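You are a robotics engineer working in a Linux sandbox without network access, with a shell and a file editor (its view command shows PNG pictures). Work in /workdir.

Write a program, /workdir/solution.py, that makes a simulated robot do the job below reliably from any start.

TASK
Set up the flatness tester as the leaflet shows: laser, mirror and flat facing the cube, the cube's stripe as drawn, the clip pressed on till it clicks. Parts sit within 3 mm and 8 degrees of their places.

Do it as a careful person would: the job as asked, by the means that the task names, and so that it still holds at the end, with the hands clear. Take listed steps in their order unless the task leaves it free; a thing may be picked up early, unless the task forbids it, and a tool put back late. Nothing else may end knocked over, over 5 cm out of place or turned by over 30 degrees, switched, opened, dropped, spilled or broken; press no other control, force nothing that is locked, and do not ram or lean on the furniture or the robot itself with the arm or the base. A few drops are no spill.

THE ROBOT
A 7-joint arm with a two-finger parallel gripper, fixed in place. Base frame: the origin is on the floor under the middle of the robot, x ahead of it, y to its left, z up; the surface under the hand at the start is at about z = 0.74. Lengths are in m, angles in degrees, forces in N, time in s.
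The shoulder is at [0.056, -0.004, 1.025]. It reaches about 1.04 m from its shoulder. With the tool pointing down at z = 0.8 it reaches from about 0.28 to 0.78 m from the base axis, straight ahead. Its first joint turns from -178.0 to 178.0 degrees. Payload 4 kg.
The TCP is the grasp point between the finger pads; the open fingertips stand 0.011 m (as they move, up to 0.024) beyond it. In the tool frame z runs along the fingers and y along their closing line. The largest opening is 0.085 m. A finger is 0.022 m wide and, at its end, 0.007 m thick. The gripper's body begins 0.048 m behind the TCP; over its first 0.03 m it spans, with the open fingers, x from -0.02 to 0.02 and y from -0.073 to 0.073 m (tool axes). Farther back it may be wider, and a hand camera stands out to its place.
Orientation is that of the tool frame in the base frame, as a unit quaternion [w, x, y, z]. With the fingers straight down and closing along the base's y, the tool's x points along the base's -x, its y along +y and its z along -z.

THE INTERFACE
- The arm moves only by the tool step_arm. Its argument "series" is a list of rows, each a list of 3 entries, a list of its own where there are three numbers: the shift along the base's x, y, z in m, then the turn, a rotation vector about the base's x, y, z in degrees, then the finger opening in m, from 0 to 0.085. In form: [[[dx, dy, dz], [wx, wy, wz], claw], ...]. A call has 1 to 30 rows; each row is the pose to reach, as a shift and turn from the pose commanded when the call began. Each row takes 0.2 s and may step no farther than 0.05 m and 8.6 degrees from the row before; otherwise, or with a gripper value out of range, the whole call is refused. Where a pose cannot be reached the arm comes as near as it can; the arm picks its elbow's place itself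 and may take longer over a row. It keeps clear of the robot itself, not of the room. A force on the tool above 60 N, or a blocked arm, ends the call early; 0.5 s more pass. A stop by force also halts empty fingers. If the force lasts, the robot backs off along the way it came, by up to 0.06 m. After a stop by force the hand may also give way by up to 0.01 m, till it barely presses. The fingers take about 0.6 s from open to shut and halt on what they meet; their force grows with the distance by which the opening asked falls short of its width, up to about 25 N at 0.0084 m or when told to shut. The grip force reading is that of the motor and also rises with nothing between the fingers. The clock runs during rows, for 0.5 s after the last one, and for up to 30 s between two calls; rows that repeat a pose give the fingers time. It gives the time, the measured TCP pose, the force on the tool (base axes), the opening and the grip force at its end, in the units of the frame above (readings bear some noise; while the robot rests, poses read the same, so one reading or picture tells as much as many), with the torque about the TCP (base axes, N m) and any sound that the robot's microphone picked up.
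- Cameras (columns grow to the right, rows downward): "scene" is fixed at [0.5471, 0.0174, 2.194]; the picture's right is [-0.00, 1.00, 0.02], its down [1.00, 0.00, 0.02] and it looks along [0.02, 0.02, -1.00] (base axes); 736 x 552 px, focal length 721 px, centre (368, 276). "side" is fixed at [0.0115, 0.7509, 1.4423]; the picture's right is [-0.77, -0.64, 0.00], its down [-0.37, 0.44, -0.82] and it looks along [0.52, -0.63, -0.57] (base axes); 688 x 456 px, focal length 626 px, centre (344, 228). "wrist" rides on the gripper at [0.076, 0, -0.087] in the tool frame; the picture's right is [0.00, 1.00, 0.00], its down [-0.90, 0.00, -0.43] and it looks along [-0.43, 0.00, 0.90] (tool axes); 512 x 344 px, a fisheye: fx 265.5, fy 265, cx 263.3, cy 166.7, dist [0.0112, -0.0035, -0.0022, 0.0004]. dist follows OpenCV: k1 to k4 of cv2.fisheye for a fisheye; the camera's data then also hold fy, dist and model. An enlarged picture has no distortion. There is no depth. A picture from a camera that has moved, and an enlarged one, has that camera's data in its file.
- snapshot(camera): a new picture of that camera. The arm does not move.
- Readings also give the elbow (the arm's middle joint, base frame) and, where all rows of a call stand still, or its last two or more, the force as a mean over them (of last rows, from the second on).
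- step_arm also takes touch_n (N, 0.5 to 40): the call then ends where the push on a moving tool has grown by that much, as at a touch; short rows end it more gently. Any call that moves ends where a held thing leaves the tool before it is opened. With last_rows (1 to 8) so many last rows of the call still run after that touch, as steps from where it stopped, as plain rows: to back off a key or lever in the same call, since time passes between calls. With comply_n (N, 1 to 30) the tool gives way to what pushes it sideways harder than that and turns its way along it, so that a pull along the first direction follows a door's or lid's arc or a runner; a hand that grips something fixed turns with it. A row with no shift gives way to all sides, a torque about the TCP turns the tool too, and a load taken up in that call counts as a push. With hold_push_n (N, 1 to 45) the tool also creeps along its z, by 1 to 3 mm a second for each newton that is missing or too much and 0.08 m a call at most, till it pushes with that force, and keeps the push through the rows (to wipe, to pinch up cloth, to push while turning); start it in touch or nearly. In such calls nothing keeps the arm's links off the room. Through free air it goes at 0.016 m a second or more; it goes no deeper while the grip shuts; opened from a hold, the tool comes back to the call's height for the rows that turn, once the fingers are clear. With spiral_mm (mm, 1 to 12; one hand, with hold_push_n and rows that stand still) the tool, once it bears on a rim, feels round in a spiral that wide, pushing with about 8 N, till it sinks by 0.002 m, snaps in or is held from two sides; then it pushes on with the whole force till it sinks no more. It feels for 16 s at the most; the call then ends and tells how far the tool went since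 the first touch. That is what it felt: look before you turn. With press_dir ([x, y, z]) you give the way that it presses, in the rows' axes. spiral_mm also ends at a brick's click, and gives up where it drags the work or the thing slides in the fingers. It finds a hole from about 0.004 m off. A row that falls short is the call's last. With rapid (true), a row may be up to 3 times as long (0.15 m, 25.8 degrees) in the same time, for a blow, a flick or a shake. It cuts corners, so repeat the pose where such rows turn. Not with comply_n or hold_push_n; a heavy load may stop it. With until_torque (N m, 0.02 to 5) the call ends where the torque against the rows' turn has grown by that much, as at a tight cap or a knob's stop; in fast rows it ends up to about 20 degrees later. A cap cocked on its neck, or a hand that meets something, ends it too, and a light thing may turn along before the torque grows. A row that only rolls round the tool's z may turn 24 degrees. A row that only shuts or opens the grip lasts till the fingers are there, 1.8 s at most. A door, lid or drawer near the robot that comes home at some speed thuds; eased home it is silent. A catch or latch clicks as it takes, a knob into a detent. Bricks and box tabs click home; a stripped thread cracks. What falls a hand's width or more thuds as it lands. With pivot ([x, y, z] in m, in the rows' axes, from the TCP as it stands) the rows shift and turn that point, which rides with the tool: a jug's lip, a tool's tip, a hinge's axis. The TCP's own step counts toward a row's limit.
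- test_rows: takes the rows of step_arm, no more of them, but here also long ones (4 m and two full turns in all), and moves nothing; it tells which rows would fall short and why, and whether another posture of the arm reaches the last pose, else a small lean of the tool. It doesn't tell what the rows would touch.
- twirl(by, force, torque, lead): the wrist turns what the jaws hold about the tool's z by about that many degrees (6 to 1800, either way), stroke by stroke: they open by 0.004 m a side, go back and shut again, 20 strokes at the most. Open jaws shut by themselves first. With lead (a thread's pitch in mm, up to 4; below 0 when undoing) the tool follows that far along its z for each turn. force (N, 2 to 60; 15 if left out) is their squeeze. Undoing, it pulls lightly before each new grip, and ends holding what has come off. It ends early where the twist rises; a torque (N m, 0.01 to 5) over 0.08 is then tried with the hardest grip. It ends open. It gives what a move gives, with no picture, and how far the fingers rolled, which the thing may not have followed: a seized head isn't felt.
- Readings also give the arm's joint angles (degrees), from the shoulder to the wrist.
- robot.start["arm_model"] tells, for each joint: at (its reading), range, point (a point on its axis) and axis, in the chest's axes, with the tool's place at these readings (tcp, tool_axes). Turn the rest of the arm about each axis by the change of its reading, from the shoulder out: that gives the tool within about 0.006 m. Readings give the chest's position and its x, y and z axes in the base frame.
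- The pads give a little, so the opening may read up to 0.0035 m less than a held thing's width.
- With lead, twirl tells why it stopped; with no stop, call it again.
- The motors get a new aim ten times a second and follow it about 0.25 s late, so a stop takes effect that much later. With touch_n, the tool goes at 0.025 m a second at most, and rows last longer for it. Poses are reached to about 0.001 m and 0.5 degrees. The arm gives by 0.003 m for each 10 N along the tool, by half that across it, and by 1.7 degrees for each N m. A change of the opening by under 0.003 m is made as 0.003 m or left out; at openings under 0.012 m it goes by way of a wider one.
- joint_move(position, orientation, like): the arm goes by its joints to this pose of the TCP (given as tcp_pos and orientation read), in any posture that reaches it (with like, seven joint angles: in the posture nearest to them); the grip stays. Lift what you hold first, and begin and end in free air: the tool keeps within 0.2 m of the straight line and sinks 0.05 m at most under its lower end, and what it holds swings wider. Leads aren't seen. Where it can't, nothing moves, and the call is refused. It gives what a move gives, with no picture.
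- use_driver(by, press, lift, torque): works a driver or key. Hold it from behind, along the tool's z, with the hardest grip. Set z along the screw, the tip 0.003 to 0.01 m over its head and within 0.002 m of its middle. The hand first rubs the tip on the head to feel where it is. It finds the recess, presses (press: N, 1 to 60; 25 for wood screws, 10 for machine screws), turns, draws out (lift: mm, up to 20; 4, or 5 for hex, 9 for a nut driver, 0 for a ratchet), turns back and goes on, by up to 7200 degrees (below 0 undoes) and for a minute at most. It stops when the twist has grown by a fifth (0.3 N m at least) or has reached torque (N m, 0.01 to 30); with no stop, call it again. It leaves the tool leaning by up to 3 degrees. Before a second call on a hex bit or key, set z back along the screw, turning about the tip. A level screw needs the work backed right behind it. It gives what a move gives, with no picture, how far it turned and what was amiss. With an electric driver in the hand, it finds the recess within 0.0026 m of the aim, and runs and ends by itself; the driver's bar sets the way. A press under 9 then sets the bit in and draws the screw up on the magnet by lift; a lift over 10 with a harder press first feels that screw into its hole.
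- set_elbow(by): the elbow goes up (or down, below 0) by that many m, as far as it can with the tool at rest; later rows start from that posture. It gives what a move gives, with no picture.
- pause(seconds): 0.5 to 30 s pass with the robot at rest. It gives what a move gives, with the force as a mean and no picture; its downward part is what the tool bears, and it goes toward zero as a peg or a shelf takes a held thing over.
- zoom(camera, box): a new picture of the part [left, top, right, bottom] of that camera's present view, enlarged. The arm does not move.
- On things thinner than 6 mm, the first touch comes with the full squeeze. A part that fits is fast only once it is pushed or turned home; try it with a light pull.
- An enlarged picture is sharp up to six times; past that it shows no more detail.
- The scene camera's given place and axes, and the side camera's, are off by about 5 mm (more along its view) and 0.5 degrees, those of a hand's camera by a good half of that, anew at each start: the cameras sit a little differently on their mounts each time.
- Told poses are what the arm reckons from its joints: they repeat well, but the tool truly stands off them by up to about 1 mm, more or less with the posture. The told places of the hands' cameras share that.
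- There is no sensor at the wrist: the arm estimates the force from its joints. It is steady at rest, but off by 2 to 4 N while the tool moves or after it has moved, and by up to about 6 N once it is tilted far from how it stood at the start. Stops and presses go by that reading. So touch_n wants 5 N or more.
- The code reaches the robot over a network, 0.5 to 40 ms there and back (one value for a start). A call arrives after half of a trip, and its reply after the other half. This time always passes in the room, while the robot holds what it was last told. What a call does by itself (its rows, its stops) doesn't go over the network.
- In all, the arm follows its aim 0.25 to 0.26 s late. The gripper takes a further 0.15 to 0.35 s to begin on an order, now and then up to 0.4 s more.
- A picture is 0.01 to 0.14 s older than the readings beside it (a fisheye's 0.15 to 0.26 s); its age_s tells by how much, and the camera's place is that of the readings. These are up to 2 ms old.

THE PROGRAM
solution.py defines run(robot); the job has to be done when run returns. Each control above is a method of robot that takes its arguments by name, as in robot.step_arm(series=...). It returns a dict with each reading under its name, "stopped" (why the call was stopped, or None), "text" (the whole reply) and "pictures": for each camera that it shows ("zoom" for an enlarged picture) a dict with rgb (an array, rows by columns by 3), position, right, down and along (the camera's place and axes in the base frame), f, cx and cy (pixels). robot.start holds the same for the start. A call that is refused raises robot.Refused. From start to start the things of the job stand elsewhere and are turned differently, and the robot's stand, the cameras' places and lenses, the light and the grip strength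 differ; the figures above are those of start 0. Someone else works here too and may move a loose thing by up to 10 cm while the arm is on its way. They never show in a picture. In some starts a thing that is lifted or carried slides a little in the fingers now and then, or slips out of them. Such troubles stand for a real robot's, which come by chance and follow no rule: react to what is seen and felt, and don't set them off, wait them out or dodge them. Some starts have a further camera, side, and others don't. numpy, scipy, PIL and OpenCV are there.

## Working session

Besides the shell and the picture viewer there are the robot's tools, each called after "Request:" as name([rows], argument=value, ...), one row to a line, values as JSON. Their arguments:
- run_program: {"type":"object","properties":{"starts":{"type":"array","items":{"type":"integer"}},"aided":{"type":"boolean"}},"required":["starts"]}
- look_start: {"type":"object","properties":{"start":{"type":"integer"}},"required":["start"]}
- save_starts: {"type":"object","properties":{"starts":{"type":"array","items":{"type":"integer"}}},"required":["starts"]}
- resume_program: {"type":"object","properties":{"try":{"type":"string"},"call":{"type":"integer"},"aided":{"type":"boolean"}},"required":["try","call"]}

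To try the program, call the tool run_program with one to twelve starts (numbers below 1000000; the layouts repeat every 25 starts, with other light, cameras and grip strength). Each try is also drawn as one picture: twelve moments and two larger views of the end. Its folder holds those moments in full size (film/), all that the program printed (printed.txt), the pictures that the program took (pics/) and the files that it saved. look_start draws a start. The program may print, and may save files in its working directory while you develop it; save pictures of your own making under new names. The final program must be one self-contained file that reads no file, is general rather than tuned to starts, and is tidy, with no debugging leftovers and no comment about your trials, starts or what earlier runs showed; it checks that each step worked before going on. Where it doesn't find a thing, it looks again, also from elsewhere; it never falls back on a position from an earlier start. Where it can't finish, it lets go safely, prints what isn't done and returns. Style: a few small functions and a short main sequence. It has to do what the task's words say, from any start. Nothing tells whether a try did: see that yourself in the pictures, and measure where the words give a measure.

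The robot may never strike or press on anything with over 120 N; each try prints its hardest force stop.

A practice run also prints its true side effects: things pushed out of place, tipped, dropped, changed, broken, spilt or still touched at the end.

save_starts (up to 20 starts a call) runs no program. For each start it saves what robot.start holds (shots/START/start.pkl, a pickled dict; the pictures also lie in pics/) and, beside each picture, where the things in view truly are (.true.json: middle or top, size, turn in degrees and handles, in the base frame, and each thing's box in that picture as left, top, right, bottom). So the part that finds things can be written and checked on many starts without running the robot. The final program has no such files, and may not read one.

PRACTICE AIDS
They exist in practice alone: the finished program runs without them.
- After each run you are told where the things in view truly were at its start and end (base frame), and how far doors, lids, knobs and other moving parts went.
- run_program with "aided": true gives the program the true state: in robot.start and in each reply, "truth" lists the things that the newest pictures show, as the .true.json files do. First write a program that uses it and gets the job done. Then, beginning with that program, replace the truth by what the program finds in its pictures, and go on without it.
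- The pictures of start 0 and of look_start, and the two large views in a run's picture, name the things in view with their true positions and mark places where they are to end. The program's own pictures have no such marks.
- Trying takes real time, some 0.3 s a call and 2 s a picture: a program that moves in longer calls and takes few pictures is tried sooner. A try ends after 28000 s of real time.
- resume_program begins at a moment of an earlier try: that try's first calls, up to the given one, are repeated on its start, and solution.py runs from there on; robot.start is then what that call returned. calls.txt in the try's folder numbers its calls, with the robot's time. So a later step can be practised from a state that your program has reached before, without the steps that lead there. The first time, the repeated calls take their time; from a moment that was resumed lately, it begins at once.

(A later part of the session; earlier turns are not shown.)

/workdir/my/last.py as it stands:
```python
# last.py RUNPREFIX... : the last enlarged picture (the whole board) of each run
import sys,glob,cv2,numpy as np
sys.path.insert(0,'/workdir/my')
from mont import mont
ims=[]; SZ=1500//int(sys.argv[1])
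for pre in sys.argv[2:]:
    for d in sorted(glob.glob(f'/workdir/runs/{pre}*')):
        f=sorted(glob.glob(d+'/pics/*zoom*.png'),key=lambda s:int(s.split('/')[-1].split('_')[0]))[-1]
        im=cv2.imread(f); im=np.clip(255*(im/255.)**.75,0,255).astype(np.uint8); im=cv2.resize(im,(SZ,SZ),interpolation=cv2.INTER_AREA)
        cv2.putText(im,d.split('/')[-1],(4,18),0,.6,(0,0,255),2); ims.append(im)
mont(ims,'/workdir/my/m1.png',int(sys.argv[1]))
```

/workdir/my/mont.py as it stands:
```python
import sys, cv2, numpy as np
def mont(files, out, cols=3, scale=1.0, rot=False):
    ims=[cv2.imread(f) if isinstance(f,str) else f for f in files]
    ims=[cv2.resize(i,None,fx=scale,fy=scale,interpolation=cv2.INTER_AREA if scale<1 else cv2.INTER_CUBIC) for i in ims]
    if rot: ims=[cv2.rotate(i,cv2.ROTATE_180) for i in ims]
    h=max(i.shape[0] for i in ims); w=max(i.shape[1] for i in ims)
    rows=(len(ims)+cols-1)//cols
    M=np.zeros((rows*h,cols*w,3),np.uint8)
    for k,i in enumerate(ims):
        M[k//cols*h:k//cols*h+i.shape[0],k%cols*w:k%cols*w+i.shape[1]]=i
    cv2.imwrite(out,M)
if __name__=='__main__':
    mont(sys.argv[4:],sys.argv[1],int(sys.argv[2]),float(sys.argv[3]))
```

Request:
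run_program(starts=[13006,14010,15022,16000,17003,18005])

```text
start 13006: the program ran to its end; ended at 789 s after 399 calls; force stops 0; side effects: none; picture: runs/043_start13006/film.png
truly, at the start (base frame, m): breadboard middle [0.719, -0.027, 0.752], turned -93.0 degrees; slotted holder middle [0.885, -0.224, 0.757], turned -48.0 degrees; gold flat middle [0.62, -0.231, 0.768], turned -88.0 degrees; slotted holder middle [0.646, -0.33, 0.757], turned 180.0 degrees; blue lens middle [0.658, -0.229, 0.768], turned -88.0 degrees; slotted holder middle [0.783, -0.299, 0.757], turned 21.0 degrees; white screen middle [0.696, -0.228, 0.768], turned -88.0 degrees; slotted holder middle [0.449, -0.207, 0.757], turned 80.0 degrees; green mirror middle [0.734, -0.227, 0.768], turned -88.0 degrees; cube seat middle [0.773, 0.186, 0.753], turned -134.0 degrees; splitter cube middle [0.566, 0.057, 0.752], turned 114.0 degrees; laser cradle middle [0.49, -0.08, 0.756], turned 57.0 degrees; laser middle [0.562, 0.254, 0.752], turned 90.0 degrees; laser clip middle [0.557, 0.169, 0.749], turned 124.0 degrees; disk rest middle [0.605, -0.405, 0.752], turned 90.0 degrees; disk rest middle [0.605, -0.46, 0.752], turned 90.0 degrees
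truly, at the end (base frame, m): breadboard middle [0.719, -0.027, 0.752], turned -93.0 degrees; slotted holder middle [0.648, -0.053, 0.773], turned -93.0 degrees; gold flat middle [0.788, -0.061, 0.789], turned -93.0 degrees; slotted holder middle [0.714, -0.134, 0.773], turned 177.0 degrees; blue lens middle [0.721, 0.007, 0.789], turned 177.0 degrees; slotted holder middle [0.788, -0.06, 0.773], turned 87.0 degrees; white screen middle [0.648, -0.053, 0.789], turned -93.0 degrees; slotted holder middle [0.721, 0.007, 0.773], turned -3.0 degrees; green mirror middle [0.714, -0.135, 0.789], turned -3.0 degrees; cube seat middle [0.718, -0.056, 0.769], turned -93.0 degrees; splitter cube middle [0.718, -0.057, 0.788], turned 87.0 degrees; laser cradle middle [0.724, 0.071, 0.772], turned 88.0 degrees; laser middle [0.723, 0.069, 0.788], turned -92.0 degrees; laser clip middle [0.724, 0.071, 0.79], turned -92.0 degrees; slotted block middle [0.677, -0.229, 0.749], turned -88.0 degrees
Looking again: the cradle is not where it was
Looking again: the mirror did not stay where it was put
The flatness tester is set up.

start 14010: the program ran to its end; ended at 815 s after 387 calls; force stops 0; side effects: none; picture: runs/043_start14010/film.png
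truly, at the start (base frame, m): breadboard middle [0.617, 0.102, 0.752], turned -88.0 degrees; slotted holder middle [0.455, 0.073, 0.757], turned 178.0 degrees; gold flat middle [0.503, -0.136, 0.768], turned -110.0 degrees; slotted holder middle [0.394, 0.136, 0.757], turned 77.0 degrees; blue lens middle [0.538, -0.149, 0.768], turned -110.0 degrees; slotted holder middle [0.409, -0.047, 0.757], turned -143.0 degrees; white screen middle [0.574, -0.162, 0.768], turned -110.0 degrees; slotted holder middle [0.37, -0.138, 0.757], turned 70.0 degrees; green mirror middle [0.61, -0.175, 0.768], turned -110.0 degrees; cube seat middle [0.692, 0.418, 0.753], turned -123.0 degrees; splitter cube middle [0.434, 0.262, 0.752], turned 67.0 degrees; laser cradle middle [0.351, 0.231, 0.756], turned 136.0 degrees; laser middle [0.618, 0.322, 0.752], turned -97.0 degrees; laser clip middle [0.758, 0.316, 0.749], turned -11.0 degrees; slotted block middle [0.556, -0.155, 0.749], turned -110.0 degrees; disk rest middle [0.505, -0.305, 0.752], turned 90.0 degrees
truly, at the end (base frame, m): breadboard middle [0.617, 0.102, 0.752], turned -88.0 degrees; slotted holder middle [0.689, 0.074, 0.773], turned -88.0 degrees; gold flat middle [0.689, 0.074, 0.789], turned -88.0 degrees; slotted holder middle [0.616, 0.134, 0.773], turned 2.0 degrees; blue lens middle [0.616, 0.134, 0.789], turned 2.0 degrees; slotted holder middle [0.549, 0.069, 0.773], turned -88.0 degrees; white screen middle [0.549, 0.069, 0.789], turned -88.0 degrees; slotted holder middle [0.622, -0.007, 0.773], turned -178.0 degrees; green mirror middle [0.622, -0.007, 0.789], turned -178.0 degrees; cube seat middle [0.619, 0.072, 0.769], turned 92.0 degrees; splitter cube middle [0.619, 0.072, 0.788], turned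 92.0 degrees; laser cradle middle [0.613, 0.2, 0.772], turned 91.0 degrees; laser middle [0.613, 0.197, 0.788], turned -89.0 degrees; laser clip middle [0.613, 0.2, 0.79], turned 92.0 degrees; slotted block middle [0.556, -0.155, 0.749], turned -110.0 degrees; leaflet middle [0.857, 0.02, 0.873], turned -92.0 degrees
The flatness tester is set up.

start 15022: the program ran to its end; ended at 917 s after 428 calls; force stops 0; side effects: none; picture: runs/043_start15022/film.png
truly, at the start (base frame, m): breadboard middle [0.406, -0.563, 0.752], turned -137.0 degrees; slotted holder middle [-0.022, -0.628, 0.757], turned -92.0 degrees; gold flat middle [0.201, -0.671, 0.768], turned -154.0 degrees; slotted holder middle [0.088, -0.494, 0.757], turned -32.0 degrees; blue lens middle [0.218, -0.705, 0.768], turned -154.0 degrees; slotted holder middle [0.349, -0.849, 0.757], turned 96.0 degrees; white screen middle [0.234, -0.74, 0.768], turned -154.0 degrees; slotted holder middle [0.124, -0.604, 0.757], turned -123.0 degrees; green mirror middle [0.251, -0.774, 0.768], turned -154.0 degrees; cube seat middle [0.174, -0.486, 0.753], turned -77.0 degrees; splitter cube middle [0.546, -0.388, 0.752], turned 156.0 degrees; laser cradle middle [0.303, -0.398, 0.756], turned -179.0 degrees; laser middle [0.667, -0.356, 0.752], turned 142.0 degrees; laser clip middle [0.303, -0.311, 0.749], turned 139.0 degrees; slotted block middle [0.226, -0.722, 0.749], turned -154.0 degrees; green plug middle [0.494, -0.122, 0.747], turned -45.0 degrees
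truly, at the end (base frame, m): breadboard middle [0.406, -0.563, 0.752], turned -137.0 degrees; slotted holder middle [0.336, -0.533, 0.773], turned 43.0 degrees; gold flat middle [0.432, -0.635, 0.789], turned -137.0 degrees; slotted holder middle [0.432, -0.635, 0.773], turned 43.0 degrees; blue lens middle [0.429, -0.541, 0.789], turned 133.0 degrees; slotted holder middle [0.429, -0.54, 0.773], turned -47.0 degrees; white screen middle [0.336, -0.533, 0.789], turned -137.0 degrees; slotted holder middle [0.327, -0.637, 0.773], turned 133.0 degrees; green mirror middle [0.327, -0.638, 0.789], turned 133.0 degrees; cube seat middle [0.384, -0.583, 0.769], turned -136.0 degrees; splitter cube middle [0.384, -0.583, 0.788], turned 44.0 degrees; laser cradle middle [0.477, -0.496, 0.772], turned -138.0 degrees; laser middle [0.476, -0.498, 0.788], turned -138.0 degrees; laser clip middle [0.477, -0.496, 0.79], turned 42.0 degrees; slotted block middle [0.226, -0.722, 0.749], turned -154.0 degrees
Looking again: the cradle is not where it was
The flatness tester is set up.

start 16000: the program ran to its end; ended at 848 s after 393 calls; force stops 0; side effects: none; picture: runs/043_start16000/film.png
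truly, at the start (base frame, m): breadboard middle [0.466, 0.089, 0.752], turned 149.0 degrees; slotted holder middle [0.395, -0.151, 0.757], turned 130.0 degrees; gold flat middle [0.573, -0.115, 0.768], turned -86.0 degrees; slotted holder middle [0.696, 0.024, 0.757], turned 72.0 degrees; blue lens middle [0.61, -0.112, 0.768], turned -86.0 degrees; slotted holder middle [0.556, -0.193, 0.757], turned -87.0 degrees; white screen middle [0.648, -0.11, 0.768], turned -86.0 degrees; slotted holder middle [0.739, -0.191, 0.757], turned -45.0 degrees; green mirror middle [0.686, -0.107, 0.768], turned -86.0 degrees; cube seat middle [0.681, 0.112, 0.753], turned -77.0 degrees; splitter cube middle [0.673, 0.305, 0.752], turned -22.0 degrees; laser cradle middle [0.589, 0.315, 0.756], turned -68.0 degrees; laser middle [0.652, 0.48, 0.752], turned 48.0 degrees; laser clip middle [0.515, 0.318, 0.749], turned 153.0 degrees; slotted block middle [0.629, -0.111, 0.749], turned -86.0 degrees; disk rest middle [0.505, -0.305, 0.752], turned 90.0 degrees
truly, at the end (base frame, m): breadboard middle [0.466, 0.089, 0.752], turned 149.0 degrees; slotted holder middle [0.477, 0.164, 0.773], turned 149.0 degrees; gold flat middle [0.404, 0.044, 0.789], turned 149.0 degrees; slotted holder middle [0.494, 0.072, 0.773], turned -121.0 degrees; blue lens middle [0.495, 0.071, 0.789], turned 59.0 degrees; slotted holder middle [0.404, 0.044, 0.773], turned 149.0 degrees; white screen middle [0.477, 0.164, 0.789], turned -31.0 degrees; slotted holder middle [0.373, 0.145, 0.773], turned 59.0 degrees; green mirror middle [0.373, 0.145, 0.789], turned 59.0 degrees; cube seat middle [0.441, 0.104, 0.769], turned 149.0 degrees; splitter cube middle [0.441, 0.104, 0.788], turned -31.0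 degrees; laser cradle middle [0.549, 0.038, 0.772], turned -30.0 degrees; laser middle [0.546, 0.039, 0.788], turned 150.0 degrees; laser clip middle [0.549, 0.038, 0.79], turned 150.0 degrees; slotted block middle [0.629, -0.111, 0.749], turned -86.0 degrees; leaflet middle [0.834, 0.15, 0.873], turned -88.0 degrees
Looking again: stopped in row 1: the held thing left the tool; the commanded pose is now the measured one
The flatness tester is set up.

start 17003: the program ran to its end; ended at 797 s after 383 calls; force stops 0; side effects: none; picture: runs/043_start17003/film.png
truly, at the start (base frame, m): breadboard middle [0.682, 0.102, 0.752], turned -88.0 degrees; slotted holder middle [0.507, 0.087, 0.757], turned -102.0 degrees; gold flat middle [0.623, -0.113, 0.768], turned -87.0 degrees; slotted holder middle [0.497, -0.159, 0.757], turned -155.0 degrees; blue lens middle [0.661, -0.111, 0.768], turned -87.0 degrees; slotted holder middle [0.555, -0.228, 0.757], turned 167.0 degrees; white screen middle [0.699, -0.109, 0.768], turned -87.0 degrees; slotted holder middle [0.768, -0.188, 0.757], turned 151.0 degrees; green mirror middle [0.737, -0.107, 0.768], turned -87.0 degrees; cube seat middle [0.592, 0.455, 0.753], turned 89.0 degrees; splitter cube middle [0.503, 0.358, 0.752], turned 74.0 degrees; laser cradle middle [0.444, 0.051, 0.756], turned 109.0 degrees; laser middle [0.766, 0.389, 0.752], turned 169.0 degrees; laser clip middle [0.764, 0.326, 0.749], turned 125.0 degrees; red plug middle [0.389, 0.463, 0.747], turned 0.0 degrees; green plug middle [0.436, 0.463, 0.747], turned 0.0 degrees
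truly, at the end (base frame, m): breadboard middle [0.682, 0.102, 0.752], turned -88.0 degrees; slotted holder middle [0.613, 0.069, 0.773], turned -88.0 degrees; gold flat middle [0.754, 0.075, 0.789], turned -88.0 degrees; slotted holder middle [0.753, 0.075, 0.773], turned 92.0 degrees; blue lens middle [0.68, 0.135, 0.789], turned -178.0 degrees; slotted holder middle [0.686, -0.007, 0.773], turned -177.0 degrees; white screen middle [0.614, 0.069, 0.789], turned -88.0 degrees; slotted holder middle [0.68, 0.135, 0.773], turned -178.0 degrees; green mirror middle [0.687, -0.007, 0.789], turned -177.0 degrees; cube seat middle [0.683, 0.071, 0.769], turned 92.0 degrees; splitter cube middle [0.684, 0.071, 0.788], turned 92.0 degrees; laser cradle middle [0.678, 0.2, 0.772], turned 92.0 degrees; laser middle [0.678, 0.196, 0.788], turned -88.0 degrees; laser clip middle [0.678, 0.2, 0.79], turned -88.0 degrees; slotted block middle [0.68, -0.11, 0.749], turned -87.0 degrees; leaflet middle [0.913, 0.072, 0.873], turned -88.0 degrees
The flatness tester is set up.

start 18005: the program ran to its end; ended at 862 s after 412 calls; force stops 0; side effects: none; picture: runs/043_start18005/film.png
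truly, at the start (base frame, m): breadboard middle [0.589, 0.223, 0.752], turned -87.0 degrees; slotted holder middle [0.729, 0.06, 0.757], turned 115.0 degrees; gold flat middle [0.563, 0.033, 0.768], turned -88.0 degrees; slotted holder middle [0.769, -0.038, 0.757], turned 6.0 degrees; blue lens middle [0.601, 0.035, 0.768], turned -88.0 degrees; slotted holder middle [0.567, -0.085, 0.757], turned 137.0 degrees; white screen middle [0.639, 0.036, 0.768], turned -88.0 degrees; slotted holder middle [0.817, -0.099, 0.757], turned -11.0 degrees; green mirror middle [0.677, 0.037, 0.768], turned -88.0 degrees; cube seat middle [0.447, 0.471, 0.753], turned -100.0 degrees; splitter cube middle [0.367, 0.524, 0.752], turned 169.0 degrees; laser cradle middle [0.688, 0.578, 0.756], turned -167.0 degrees; laser middle [0.605, 0.46, 0.752], turned 1.0 degrees; laser clip middle [0.434, 0.253, 0.749], turned -111.0 degrees; disk rest middle [0.505, -0.155, 0.752], turned 90.0 degrees; disk rest middle [0.505, -0.21, 0.752], turned 90.0 degrees
truly, at the end (base frame, m): breadboard middle [0.589, 0.223, 0.752], turned -87.0 degrees; slotted holder middle [0.595, 0.115, 0.773], turned -177.0 degrees; gold flat middle [0.662, 0.197, 0.789], turned -87.0 degrees; slotted holder middle [0.587, 0.256, 0.773], turned -177.0 degrees; blue lens middle [0.587, 0.256, 0.789], turned 3.0 degrees; slotted holder middle [0.661, 0.197, 0.773], turned 93.0 degrees; white screen middle [0.522, 0.19, 0.789], turned -87.0 degrees; slotted holder middle [0.521, 0.19, 0.773], turned 93.0 degrees; green mirror middle [0.595, 0.115, 0.789], turned -177.0 degrees; cube seat middle [0.591, 0.193, 0.769], turned 94.0 degrees; splitter cube middle [0.591, 0.193, 0.788], turned -86.0 degrees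; laser cradle middle [0.584, 0.321, 0.772], turned -86.0 degrees; laser middle [0.583, 0.318, 0.788], turned -86.0 degrees; laser clip middle [0.584, 0.321, 0.79], turned -86.0 degrees; slotted block middle [0.62, 0.035, 0.749], turned -88.0 degrees; leaflet middle [0.869, 0.235, 0.873], turned -90.0 degrees
Looking again: stopped in row 9: the held thing left the tool; the commanded pose is now the measured one
The flatness tester is set up.
```

```bash
cd /workdir && cat my/chk2.py my/chk.py && python3 my/chk2.py <<E | python3 my/chk.py
13006: 719 -27 752 -93; 648 -53 773 -93; 788 -61 789 -93; 714 -134 773 177; 721 7 789 177; 788 -60 773 87; 648 -53 789 -93; 721 7 773 -3; 714 -135 789 -3; 718 -56 769 -93; 718 -57 788 87; 724 71 772 88; 723 69 788 -92; 724 71 790 -92
14010: 617 102 752 -88; 689 74 773 -88; 689 74 789 -88; 616 134 773 2; 616 134 789 2; 549 69 773 -88; 549 69 789 -88; 622 -7 773 -178; 622 -7 789 -178; 619 72 769 92; 619 72 788 92; 613 200 772 91; 613 197 788 -89; 613 200 790 92
15022: 406 -563 752 -137; 336 -533 773 43; 432 -635 789 -137; 432 -635 773 43; 429 -541 789 133; 429 -540 773 -47; 336 -533 789 -137; 327 -637 773 133; 327 -638 789 133; 384 -583 769 -136; 384 -583 788 44; 477 -496 772 -138; 476 -498 788 -138; 477 -496 790 42
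16000: 466 89 752 149; 477 164 773 149; 404 44 789 149; 494 72 773 -121; 495 71 789 59; 404 44 773 149; 477 164 789 -31; 373 145 773 59; 373 145 789 59; 441 104 769 149; 441 104 788 -31; 549 38 772 -30; 546 39 788 150; 549 38 790 150
17003: 682 102 752 -88; 613 69 773 -88; 754 75 789 -88; 753 75 773 92; 680 135 789 -178; 686 -7 773 -177; 614 69 789 -88; 680 135 773 -178; 687 -7 789 -177; 683 71 769 92; 684 71 788 92; 678 200 772 92; 678 196 788 -88; 678 200 790 -88
18005: 589 223 752 -87; 595 115 773 -177; 662 197 789 -87; 587 256 773 -177; 587 256 789 3; 661 197 773 93; 522 190 789 -87; 521 190 773 93; 595 115 789 -177; 591 193 769 94; 591 193 788 -86; 584 321 772 -86; 583 318 788 -86; 584 321 790 -86
E
python3 my/last.py 3 043
```

```text
# short form: TAG then x y z yaw for: board, holder, flat, holder, lens, holder, screen, holder, mirror, seat, cube, cradle, laser, clip
import sys
names='breadboard,slotted holder,gold flat,slotted holder,blue lens,slotted holder,white screen,slotted holder,green mirror,cube seat,splitter cube,laser cradle,laser,laser clip'.split(',')
for line in sys.stdin:
    if not line.strip(): continue
    tag,rest=line.split(':'); rows=[r.split() for r in rest.split(';')]
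    assert len(rows)==14
    print(tag+': '+'; '.join('%s middle [%s, %s, %s], turned %s degrees'%(n,*[int(v)/1000 for v in r[:3]],float(r[3])) for n,r in zip(names,rows)))
import re,sys,numpy as np
PL={'laser cradle':(-98,0,.772,0,180),'cube seat':(30,0,.769,0,180),'splitter cube':(30,0,.788,0,180),'laser':(-94.5,0,.788,0,360),
    'laser clip':(-98,0,.790,0,180),'gold flat':(30,70,.789,0,360),'green mirror':(108,0,.789,-90,360),'white screen':(30,-70,.789,0,180),'blue lens':(-33,0,.789,90,180)}
H=[(30,70,.773,0,180),(108,0,.773,-90,180),(30,-70,.773,0,180),(-33,0,.773,90,180)]
for line in sys.stdin:
    if not line.strip(): continue
    tag,rest=line.split(':',1)
    it=[(n.strip(),np.array([float(x),float(y),float(z)]),float(t)) for n,x,y,z,t in re.findall(r'([a-z ]+?) middle \[(\S+), (\S+), (\S+)\], turned (\S+)',rest)]
    _,b,bt=it[0]; a=np.radians(bt); R=np.array([[np.cos(a),-np.sin(a)],[np.sin(a),np.cos(a)]])
    def err(p,t,g): return (np.linalg.norm(np.r_[p[:2]-b[:2]-R@np.array(g[:2])/1000,p[2]-g[2]])*1000, abs((t-bt-g[3]+g[4]/2)%g[4]-g[4]/2))
    E=[(n,*(err(p,t,PL[n]) if n in PL else min(err(p,t,g) for g in H))) for n,p,t in it if n in PL or n=='slotted holder']
    print(tag,len(E),'parts; worst mm %s %.1f'%max(E,key=lambda e:e[1])[:2],'; worst deg',max(E,key=lambda e:e[2])[::2])
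13006 13 parts; worst mm laser 1.9 ; worst deg ('green mirror', 180.0)
14010 13 parts; worst mm slotted holder 1.6 ; worst deg ('laser cradle', 1.0)
15022 13 parts; worst mm green mirror 1.3 ; worst deg ('cube seat', 1.0)
16000 13 parts; worst mm laser 1.7 ; worst deg ('laser cradle', 1.0)
17003 13 parts; worst mm green mirror 1.6 ; worst deg ('slotted holder', 1.0)
18005 13 parts; worst mm gold flat 1.6 ; worst deg ('cube seat', 1.0)
```

```bash
cd /workdir && cat runs/043_start13006/printed.txt; tail -n 130 runs/043_start13006/calls.txt | cut -c1-150; ls runs/043_start13006/pics | tail -60 | tr '\n' ' '; cat my/pp.py
```

```text
Looking again: the cradle is not where it was
Looking again: the mirror did not stay where it was put
The flatness tester is set up.
270 604.4 s zoom
271 606.4 s step_arm
272 608.5 s step_arm
273 610.2 s step_arm
274 611.4 s step_arm
275 612.8 s step_arm
276 612.8 s zoom
277 618.0 s step_arm
278 618.0 s zoom
279 619.1 s step_arm
280 621.1 s step_arm
281 622.4 s step_arm
282 623.5 s step_arm
283 626.2 s step_arm
284 626.2 s zoom
285 628.0 s step_arm
286 631.8 s step_arm
287 633.5 s step_arm
288 634.7 s step_arm
289 636.1 s step_arm
290 636.1 s zoom
291 638.5 s step_arm
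292 638.5 s zoom
293 639.7 s step_arm
294 641.6 s step_arm
295 643.0 s step_arm
296 644.1 s step_arm
297 648.0 s step_arm
298 648.0 s zoom
299 649.8 s step_arm
300 653.6 s step_arm
301 654.9 s step_arm
302 656.0 s step_arm
303 657.5 s step_arm
304 657.5 s zoom
305 660.2 s step_arm
306 661.1 s step_arm
307 663.0 s step_arm
308 663.0 s zoom
309 665.9 s step_arm
310 665.9 s zoom
311 667.7 s step_arm
312 667.8 s zoom
313 669.5 s step_arm
314 669.6 s zoom
315 671.0 s step_arm
316 671.1 s zoom
317 673.4 s step_arm
318 673.5 s zoom
319 678.4 s step_arm
320 678.4 s zoom
321 682.4 s step_arm
322 682.4 s zoom
323 684.2 s step_arm
324 684.3 s zoom
325 687.8 s step_arm
326 687.8 s zoom
327 688.9 s step_arm
328 690.8 s step_arm
329 692.7 s step_arm
330 693.8 s step_arm
331 696.3 s step_arm
332 696.3 s zoom
333 698.1 s step_arm
334 701.8 s step_arm
335 703.2 s step_arm
336 704.3 s step_arm
337 705.7 s step_arm
338 705.7 s zoom
339 708.4 s step_arm
340 708.4 s zoom
341 709.5 s step_arm
342 711.5 s step_arm
343 712.8 s step_arm
344 713.9 s step_arm
345 719.8 s step_arm
346 719.9 s zoom
347 721.7 s step_arm
348 725.5 s step_arm
349 726.8 s step_arm
350 728.0 s step_arm
351 729.3 s step_arm
352 729.4 s zoom
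353 731.0 s step_arm
354 731.1 s zoom
355 733.1 s zoom
356 735.2 s step_arm
357 735.2 s zoom
358 736.5 s step_arm
359 738.8 s step_arm
360 740.1 s step_arm
361 741.1 s step_arm
362 742.4 s step_arm
363 743.5 s step_arm
364 745.2 s step_arm
365 745.2 s zoom
366 747.5 s zoom
367 749.0 s step_arm
368 749.0 s zoom
369 752.8 s step_arm
370 752.9 s zoom
371 755.6 s step_arm
372 755.6 s zoom
373 759.7 s step_arm
374 759.8 s zoom
375 762.0 s step_arm
376 762.0 s zoom
377 763.5 s step_arm
378 763.5 s zoom
379 766.4 s step_arm
380 766.4 s zoom
381 769.0 s step_arm
382 769.1 s zoom
383 771.0 s step_arm
384 771.0 s zoom
385 772.9 s step_arm
386 772.9 s zoom
387 774.9 s step_arm
388 775.0 s zoom
389 776.8 s step_arm
390 776.9 s zoom
391 780.0 s step_arm
392 780.1 s zoom
393 781.9 s step_arm
394 781.9 s zoom
395 783.7 s step_arm
396 783.7 s zoom
397 784.8 s step_arm
398 785.8 s step_arm
399 788.9 s step_arm
353_zoom.json 353_zoom.png 355_zoom.json 355_zoom.png 357_zoom.json 357_zoom.png 359_zoom.json 359_zoom.png 361_zoom.json 361_zoom.png 368_zoom.json 368_zoom.png 374_zoom.json 374_zoom.png 376_zoom.json 376_zoom.png 382_zoom.json 382_zoom.png 388_zoom.json 388_zoom.png 390_zoom.json 390_zoom.png 391_zoom.json 391_zoom.png 394_zoom.json 394_zoom.png 402_zoom.json 402_zoom.png 403_zoom.json 403_zoom.png 405_zoom.json 405_zoom.png 407_zoom.json 407_zoom.png 409_zoom.json 409_zoom.png 411_zoom.json 411_zoom.png 413_zoom.json 413_zoom.png 415_zoom.json 415_zoom.png 417_zoom.json 417_zoom.png 419_zoom.json 419_zoom.png 421_zoom.json 421_zoom.png 424_zoom.json 424_zoom.png 426_zoom.json 426_zoom.png 428_zoom.json 428_zoom.png 430_zoom.json 430_zoom.png 432_zoom.json 432_zoom.png 434_zoom.json 434_zoom.png # pp.py RUN FROM TO COLS: the enlarged pictures of a run
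import sys,glob,cv2,numpy as np
sys.path.insert(0,'/workdir/my')
from mont import mont
num=lambda f:int(f.split('/')[-1].split('_')[0])
fs=sorted(glob.glob(f'/workdir/runs/{sys.argv[1]}/pics/*zoom*.png'),key=num)
S=1500//int(sys.argv[4]); ims=[]
for f in [f for f in fs if int(sys.argv[2])<=num(f)<=int(sys.argv[3])]:
    im=cv2.imread(f); im=np.clip(255*(im/255.)**.65,0,255).astype(np.uint8); im=cv2.resize(im,(S,S),interpolation=cv2.INTER_AREA)
    cv2.putText(im,'%d'%num(f),(4,18),0,.6,(0,0,255),2); ims.append(im)
mont(ims,'/workdir/my/m2.png',int(sys.argv[4]))
```

View /workdir/my/m1.png

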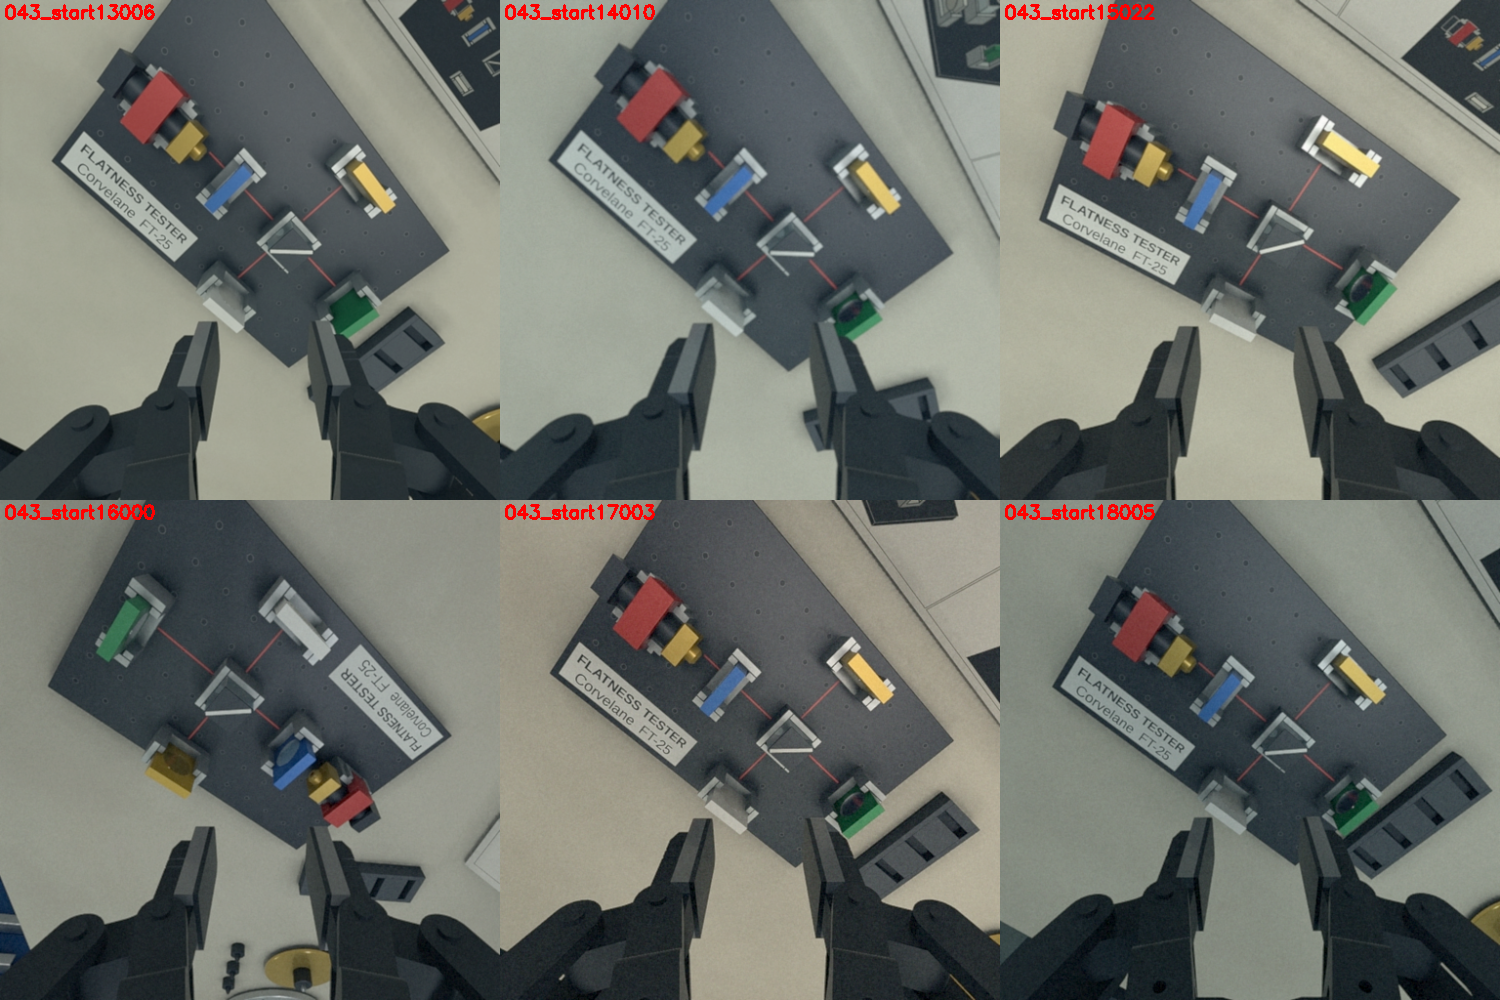

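```bash
cd /workdir && python3 my/pp.py 043_start13006 322 362 5; ls runs/043_start13006/pics | grep png | sort -n | tr '\n' ' '
```

```text
000_scene.png 000_side.png 000_wrist.png 005_wrist.png 007_wrist.png 009_wrist.png 012_wrist.png 014_wrist.png 016_wrist.png 019_wrist.png 021_wrist.png 023_wrist.png 026_wrist.png 028_wrist.png 031_wrist.png 033_wrist.png 035_wrist.png 038_wrist.png 040_wrist.png 042_wrist.png 045_wrist.png 048_zoom.png 050_zoom.png 053_zoom.png 055_zoom.png 058_zoom.png 060_zoom.png 063_zoom.png 065_zoom.png 068_zoom.png 070_zoom.png 073_zoom.png 075_zoom.png 078_zoom.png 080_zoom.png 083_zoom.png 085_zoom.png 088_zoom.png 090_zoom.png 093_zoom.png 095_zoom.png 098_zoom.png 100_zoom.png 103_zoom.png 105_zoom.png 108_zoom.png 110_zoom.png 113_zoom.png 115_zoom.png 117_zoom.png 120_zoom.png 122_zoom.png 124_zoom.png 127_zoom.png 129_zoom.png 131_zoom.png 133_zoom.png 140_zoom.png 146_zoom.png 148_zoom.png 155_zoom.png 161_zoom.png 163_zoom.png 170_zoom.png 176_zoom.png 178_zoom.png 181_zoom.png 187_zoom.png 193_zoom.png 196_zoom.png 202_zoom.png 207_zoom.png 214_zoom.png 216_zoom.png 218_zoom.png 220_zoom.png 222_zoom.png 224_zoom.png 226_zoom.png 232_zoom.png 239_zoom.png 250_zoom.png 252_zoom.png 259_zoom.png 265_zoom.png 267_zoom.png 274_zoom.png 280_zoom.png 282_zoom.png 288_zoom.png 294_zoom.png 297_zoom.png 303_zoom.png 309_zoom.png 311_zoom.png 318_zoom.png 324_zoom.png 326_zoom.png 332_zoom.png 338_zoom.png 343_zoom.png 345_zoom.png 347_zoom.png 349_zoom.png 351_zoom.png 353_zoom.png 355_zoom.png 357_zoom.png 359_zoom.png 361_zoom.png 368_zoom.png 374_zoom.png 376_zoom.png 382_zoom.png 388_zoom.png 390_zoom.png 391_zoom.png 394_zoom.png 402_zoom.png 403_zoom.png 405_zoom.png 407_zoom.png 409_zoom.png 411_zoom.png 413_zoom.png 415_zoom.png 417_zoom.png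 419_zoom.png 421_zoom.png 424_zoom.png 426_zoom.png 428_zoom.png 430_zoom.png 432_zoom.png 434_zoom.png 
```

View /workdir/my/m2.png

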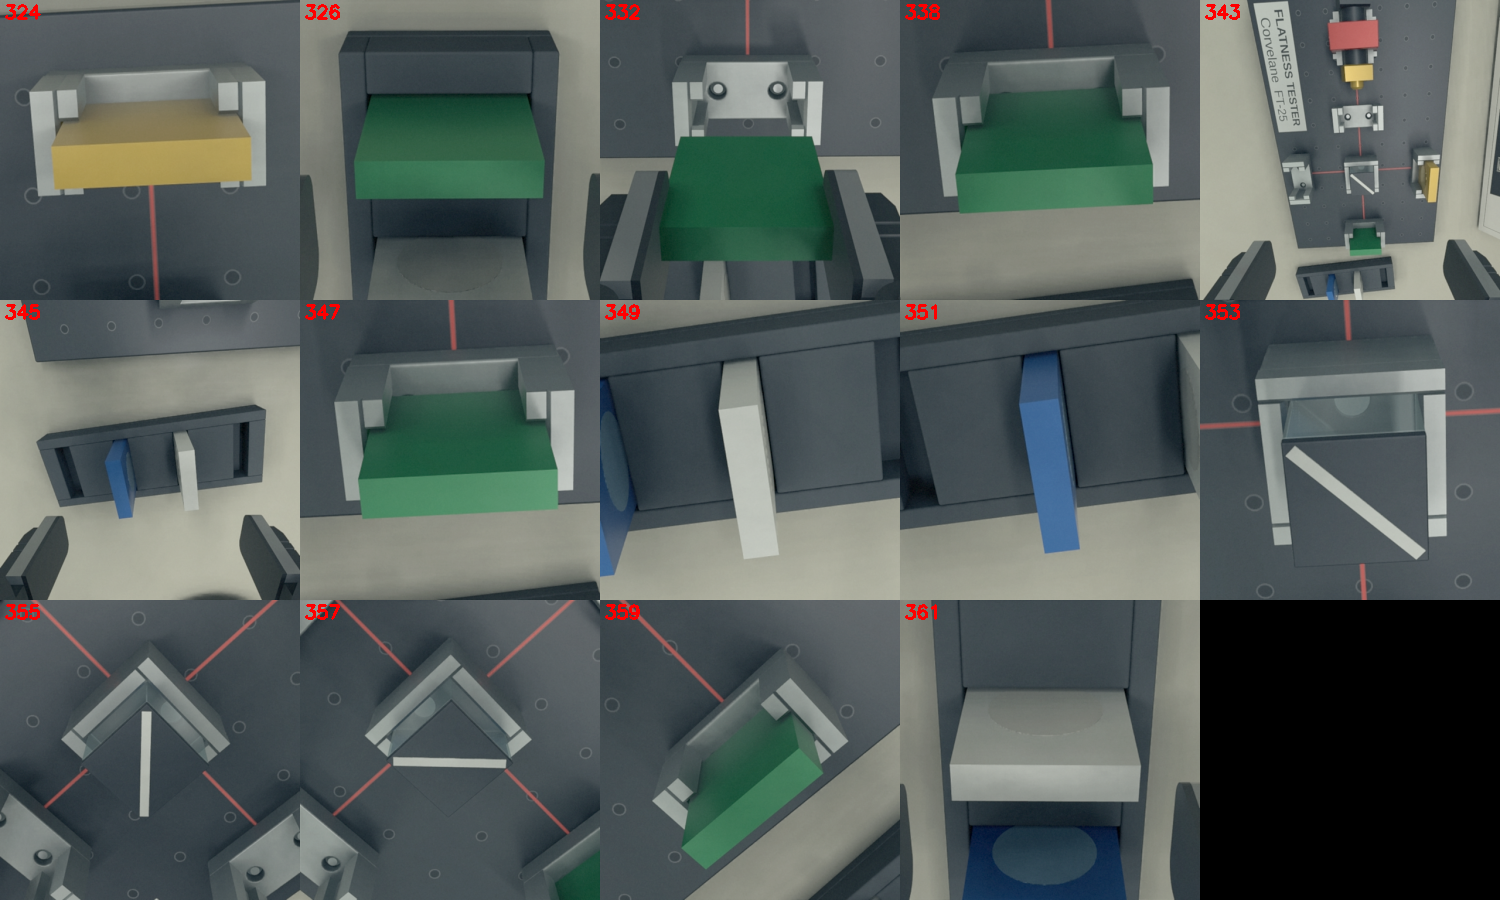

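```bash
cd /workdir && python3 my/pp.py 043_start13006 62 90 4; cat my/dbg.py; cat my/mkstate.py | head -60
```

```text
# ======== dev logging
import time as _t, pickle as _pk, sys as _sys
np.set_printoptions(precision=2, suppress=True, linewidth=200)
_T0 = _t.time(); _N = [0]; _LOG = []
_print = print
_OUT = open('log.txt', 'w')
_MAXT = 5
def _p(*a): _print('[%4d]' % (_t.time() - _T0), *a, flush=True, file=_OUT)
import warnings as _w; _w.filterwarnings('ignore', 'Gimbal')
def _ps(P): return '%s %s' % (np.round(P[:3, 3] * 1000, 1), np.round(Rotation.from_matrix(P[:3, :3]).as_euler('ZYX', degrees=True), 1))
_follow = Arm.follow
def follow(self, poses, **o):
    r = _follow(self, poses, **o); s, t = gap(poses[-1], self.pose); R = self.reply
    extra = [l for l in R['text'].split('\n') if l.split(':')[0] not in ('mean force', "joints allow a turn about the tool's z of", 'clock','tcp_pos','orientation','force','wrist_torque','grip_width','finger_force','joint angles','elbow','chest position','chest axes')]
    _p('   mv%d' % len(poses), np.round(self.pose[:3, 3] * 1000, 1), np.round(tool_angles(self.pose)).astype(int), 'e', np.round(s * 1000, 1), '%.1f' % norm(t), 'F', R['force'], 'w%.1f' % (R['grip_width'] * 1000), 'J', np.round(R['joint angles']).astype(int), 't%d' % R['clock'], o or '', [l[:110] for l in extra] or '')
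    return r
Arm.follow = follow
_NAMES = {id(v): k for k, v in list(globals().items()) if isinstance(v, Shape)}
def _draw(view, shape, pose, others, name):
    im = cv2.resize(np.ascontiguousarray(view.rgb[..., ::-1]), None, fx=1.5, fy=1.5, interpolation=cv2.INTER_CUBIC)
    im = np.clip(255 * (im / 255.) ** .7, 0, 255).astype(np.uint8)
    seen, px, n = view.outline(shape, pose, others)
    ok = np.abs(edge_offsets(view, px, n, 3)) < max(.8, .00025 / view.pixel_size(pose[:3, 3]))
    for p, o in zip(px, ok): cv2.circle(im, tuple(np.rint(((p + .5) * 1.5 - .5) * 16).astype(int)), 14, (0, 255, 0) if o else (0, 0, 255), -1, cv2.LINE_AA, 4)
    cv2.imwrite(name, im)
def _note(caller, view, shape, start, pose, others):
    _N[0] += 1; nm = _NAMES.get(id(shape), '?')
    d = carry(pose, shape.middle) - carry(start, shape.middle); score = agreement(view, shape, pose, others)
    _p(' fit#%d' % _N[0], caller, nm, 'score %.2f/%d' % (score, evidence(view, shape, pose, others)), _ps(pose), 'moved', np.round(d * 1000, 1), np.round(gap(start, pose)[1], 1))
    _draw(view, shape, pose, others, 'f%03d_%s_%s.jpg' % (_N[0], caller, nm))
    _LOG.append(dict(n=_N[0], caller=caller, name=nm, pic=view.picture, cam=view.pose, start=start, pose=pose, score=score, others=[(_NAMES.get(id(s)), p) for s, p in others], blinds=[(s.solids, p) for s, p in view.blinds]))
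_measure = measure
def measure(view, shape, guesses, span, slack, others=(), **k):
    pose = _measure(view, shape, guesses, span, slack, others, **k); caller = _sys._getframe(1).f_code.co_name
    if caller != 'measure_leaning': _note(caller, view, shape, guesses[len(guesses) // 2], pose, others)
    return pose
_ml = measure_leaning
def measure_leaning(view, shape, start, span, others):
    pose = _ml(view, shape, start, span, others); _note('lean', view, shape, start, pose, others); return pose
def _trace(cls, *names):
    for name in names:
        def make(f, name):
            def g(self, *a, **k):
                _p(name.upper(), *[x.name for x in a if isinstance(x, Part)])
                r = f(self, *a, **k)
                if name in ('identify', 'find'): _p(' ->', name, r, _ps(a[0].pose), 'unsure' * bool(a[0].unsure))
                if name == 'measure_held': _p(' -> held', r, _ps(self.in_hand))
                if name == 'untwist': _p(' -> J', self.reply['joint angles'])
                return r
            return g
        setattr(cls, name, make(getattr(cls, name), name))
_trace(Job, 'push', 'level', 'take_hold', 'straighten', 'pick', 'insert', 'set_down', 'put_down', 'release', 'install', 'find_board', 'press', 'survey', 'free_hand', 'find', 'identify', 'look_around', 'take_stock', 'measure_held')
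_trace(Arm, 'untwist')
_plan = Job.plan
def plan(self, part):
    r = _plan(self, part)
    if r[0] is None: _p(' plan: none'); return r
    g = self.grasps(part); k = r[0]; gr = self.bench.ground(part)
    _p(' plan', part.name, 'axis', g.axes[k], 'costs %.1f' % g.costs[k], [('%.1f' % effort(P @ g.poses[k:k + 1])[0], float(g.room_cost(k, P, gr)), np.round(tool_angles(P @ g.poses[k])).tolist()) for P in (part.pose, r[1])], 'tcp', np.round(g.poses[k][:3, 3] * 1000, 1), _ps(r[1]), r[2:])
    return r
Job.plan = plan
_TR = [0]
class _Enough(BaseException): pass
def print(*a):
    _p('PRINT', *a); _print(*a); _TR[0] += 1
    if _TR[0] > _MAXT: raise _Enough()
_eh = edge_heights; _S = [0]; _JOB = []
def edge_heights(views):
    E = _eh(views); _S[0] += 1; b = _JOB[0].bench
    _pk.dump(dict(views=[dict(pic=v.picture, cam=v.pose, tool=v.blinds[0][1], fingers=v.blinds[0][0].solids) for v in views], edges=E,
                  parts={p.name: (p.pose, p.last_seen, p.fitted) for p in (b.board, b.block, *b.parts)}), open('survey%d.pkl' % _S[0], 'wb'))
    return E
_init = Job.__init__
def init(self, robot): _JOB.append(self); _init(self, robot)
Job.__init__ = init
_run = run
def run(robot):
    try: _run(robot)
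    except _Enough: _print('enough')
    finally:
        _pk.dump(_LOG, open('fits.pkl', 'wb'))
        if _JOB: b = _JOB[0].bench; _pk.dump({p.name: (p.pose, p.last_seen, p.fitted) for p in (b.board, b.block, *b.parts)} | {'mount': _JOB[0].arm.mount}, open('end.pkl', 'wb'))
# mkstate.py RUN [clicked]: writes my/state.py, which preloads the bench from that run's end (dev only)
import sys,pickle,base64,glob,zlib,numpy as np
R='/workdir/runs/'+sys.argv[1]+'/'
e=pickle.load(open(R+'end.pkl','rb')); e['clicked']=len(sys.argv)>2
exec(open('/workdir/my/lib.py').read())
s=load(R+'survey1.pkl'); b=Bench(); first={}
for f in load(R+'fits.pkl'):
    if f['caller']=='best': break
    if f['caller']=='locate' and f['score']>.6: first[tuple(np.round(f['pose'][:2,3]/.02))]=f
b.board.pose=e['board'][0]; b.things=lambda *but:[(globals()[f['name']],f['pose']) for f in first.values()]+[(BOARD,b.board.pose)]
b.map_clutter(s['edges']); b.map_table(); e['clutter'],e['table_top']=b.clutter,b.table_top
open('/workdir/my/state.py','w').write('''
import base64 as _b64, zlib as _z
_ST = _pk.loads(_z.decompress(_b64.b64decode(%r)))
_init2 = Job.__init__
def init2(self, robot):
    robot.start = dict(robot.pause(seconds=.5), pictures=robot.snapshot(camera='wrist')['pictures'] | robot.snapshot(camera='scene')['pictures'])
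    _init2(self, robot); b = self.bench; self.arm.mount = _ST['mount']; self.arm.clicked = _ST['clicked']
    b.clutter, b.table_top = _ST['clutter'], _ST['table_top']
    for p in (b.board, b.block, *b.parts): p.pose, p.last_seen, p.fitted = _ST[p.name]; p.up = None
    _ts = self.take_stock; n = [0]
    def ts(near):
        n[0] += 1
        if n[0] > 1: _ts(near)
    self.take_stock = ts
Job.__init__ = init2
''' % base64.b64encode(zlib.compress(pickle.dumps(e))).decode())
```

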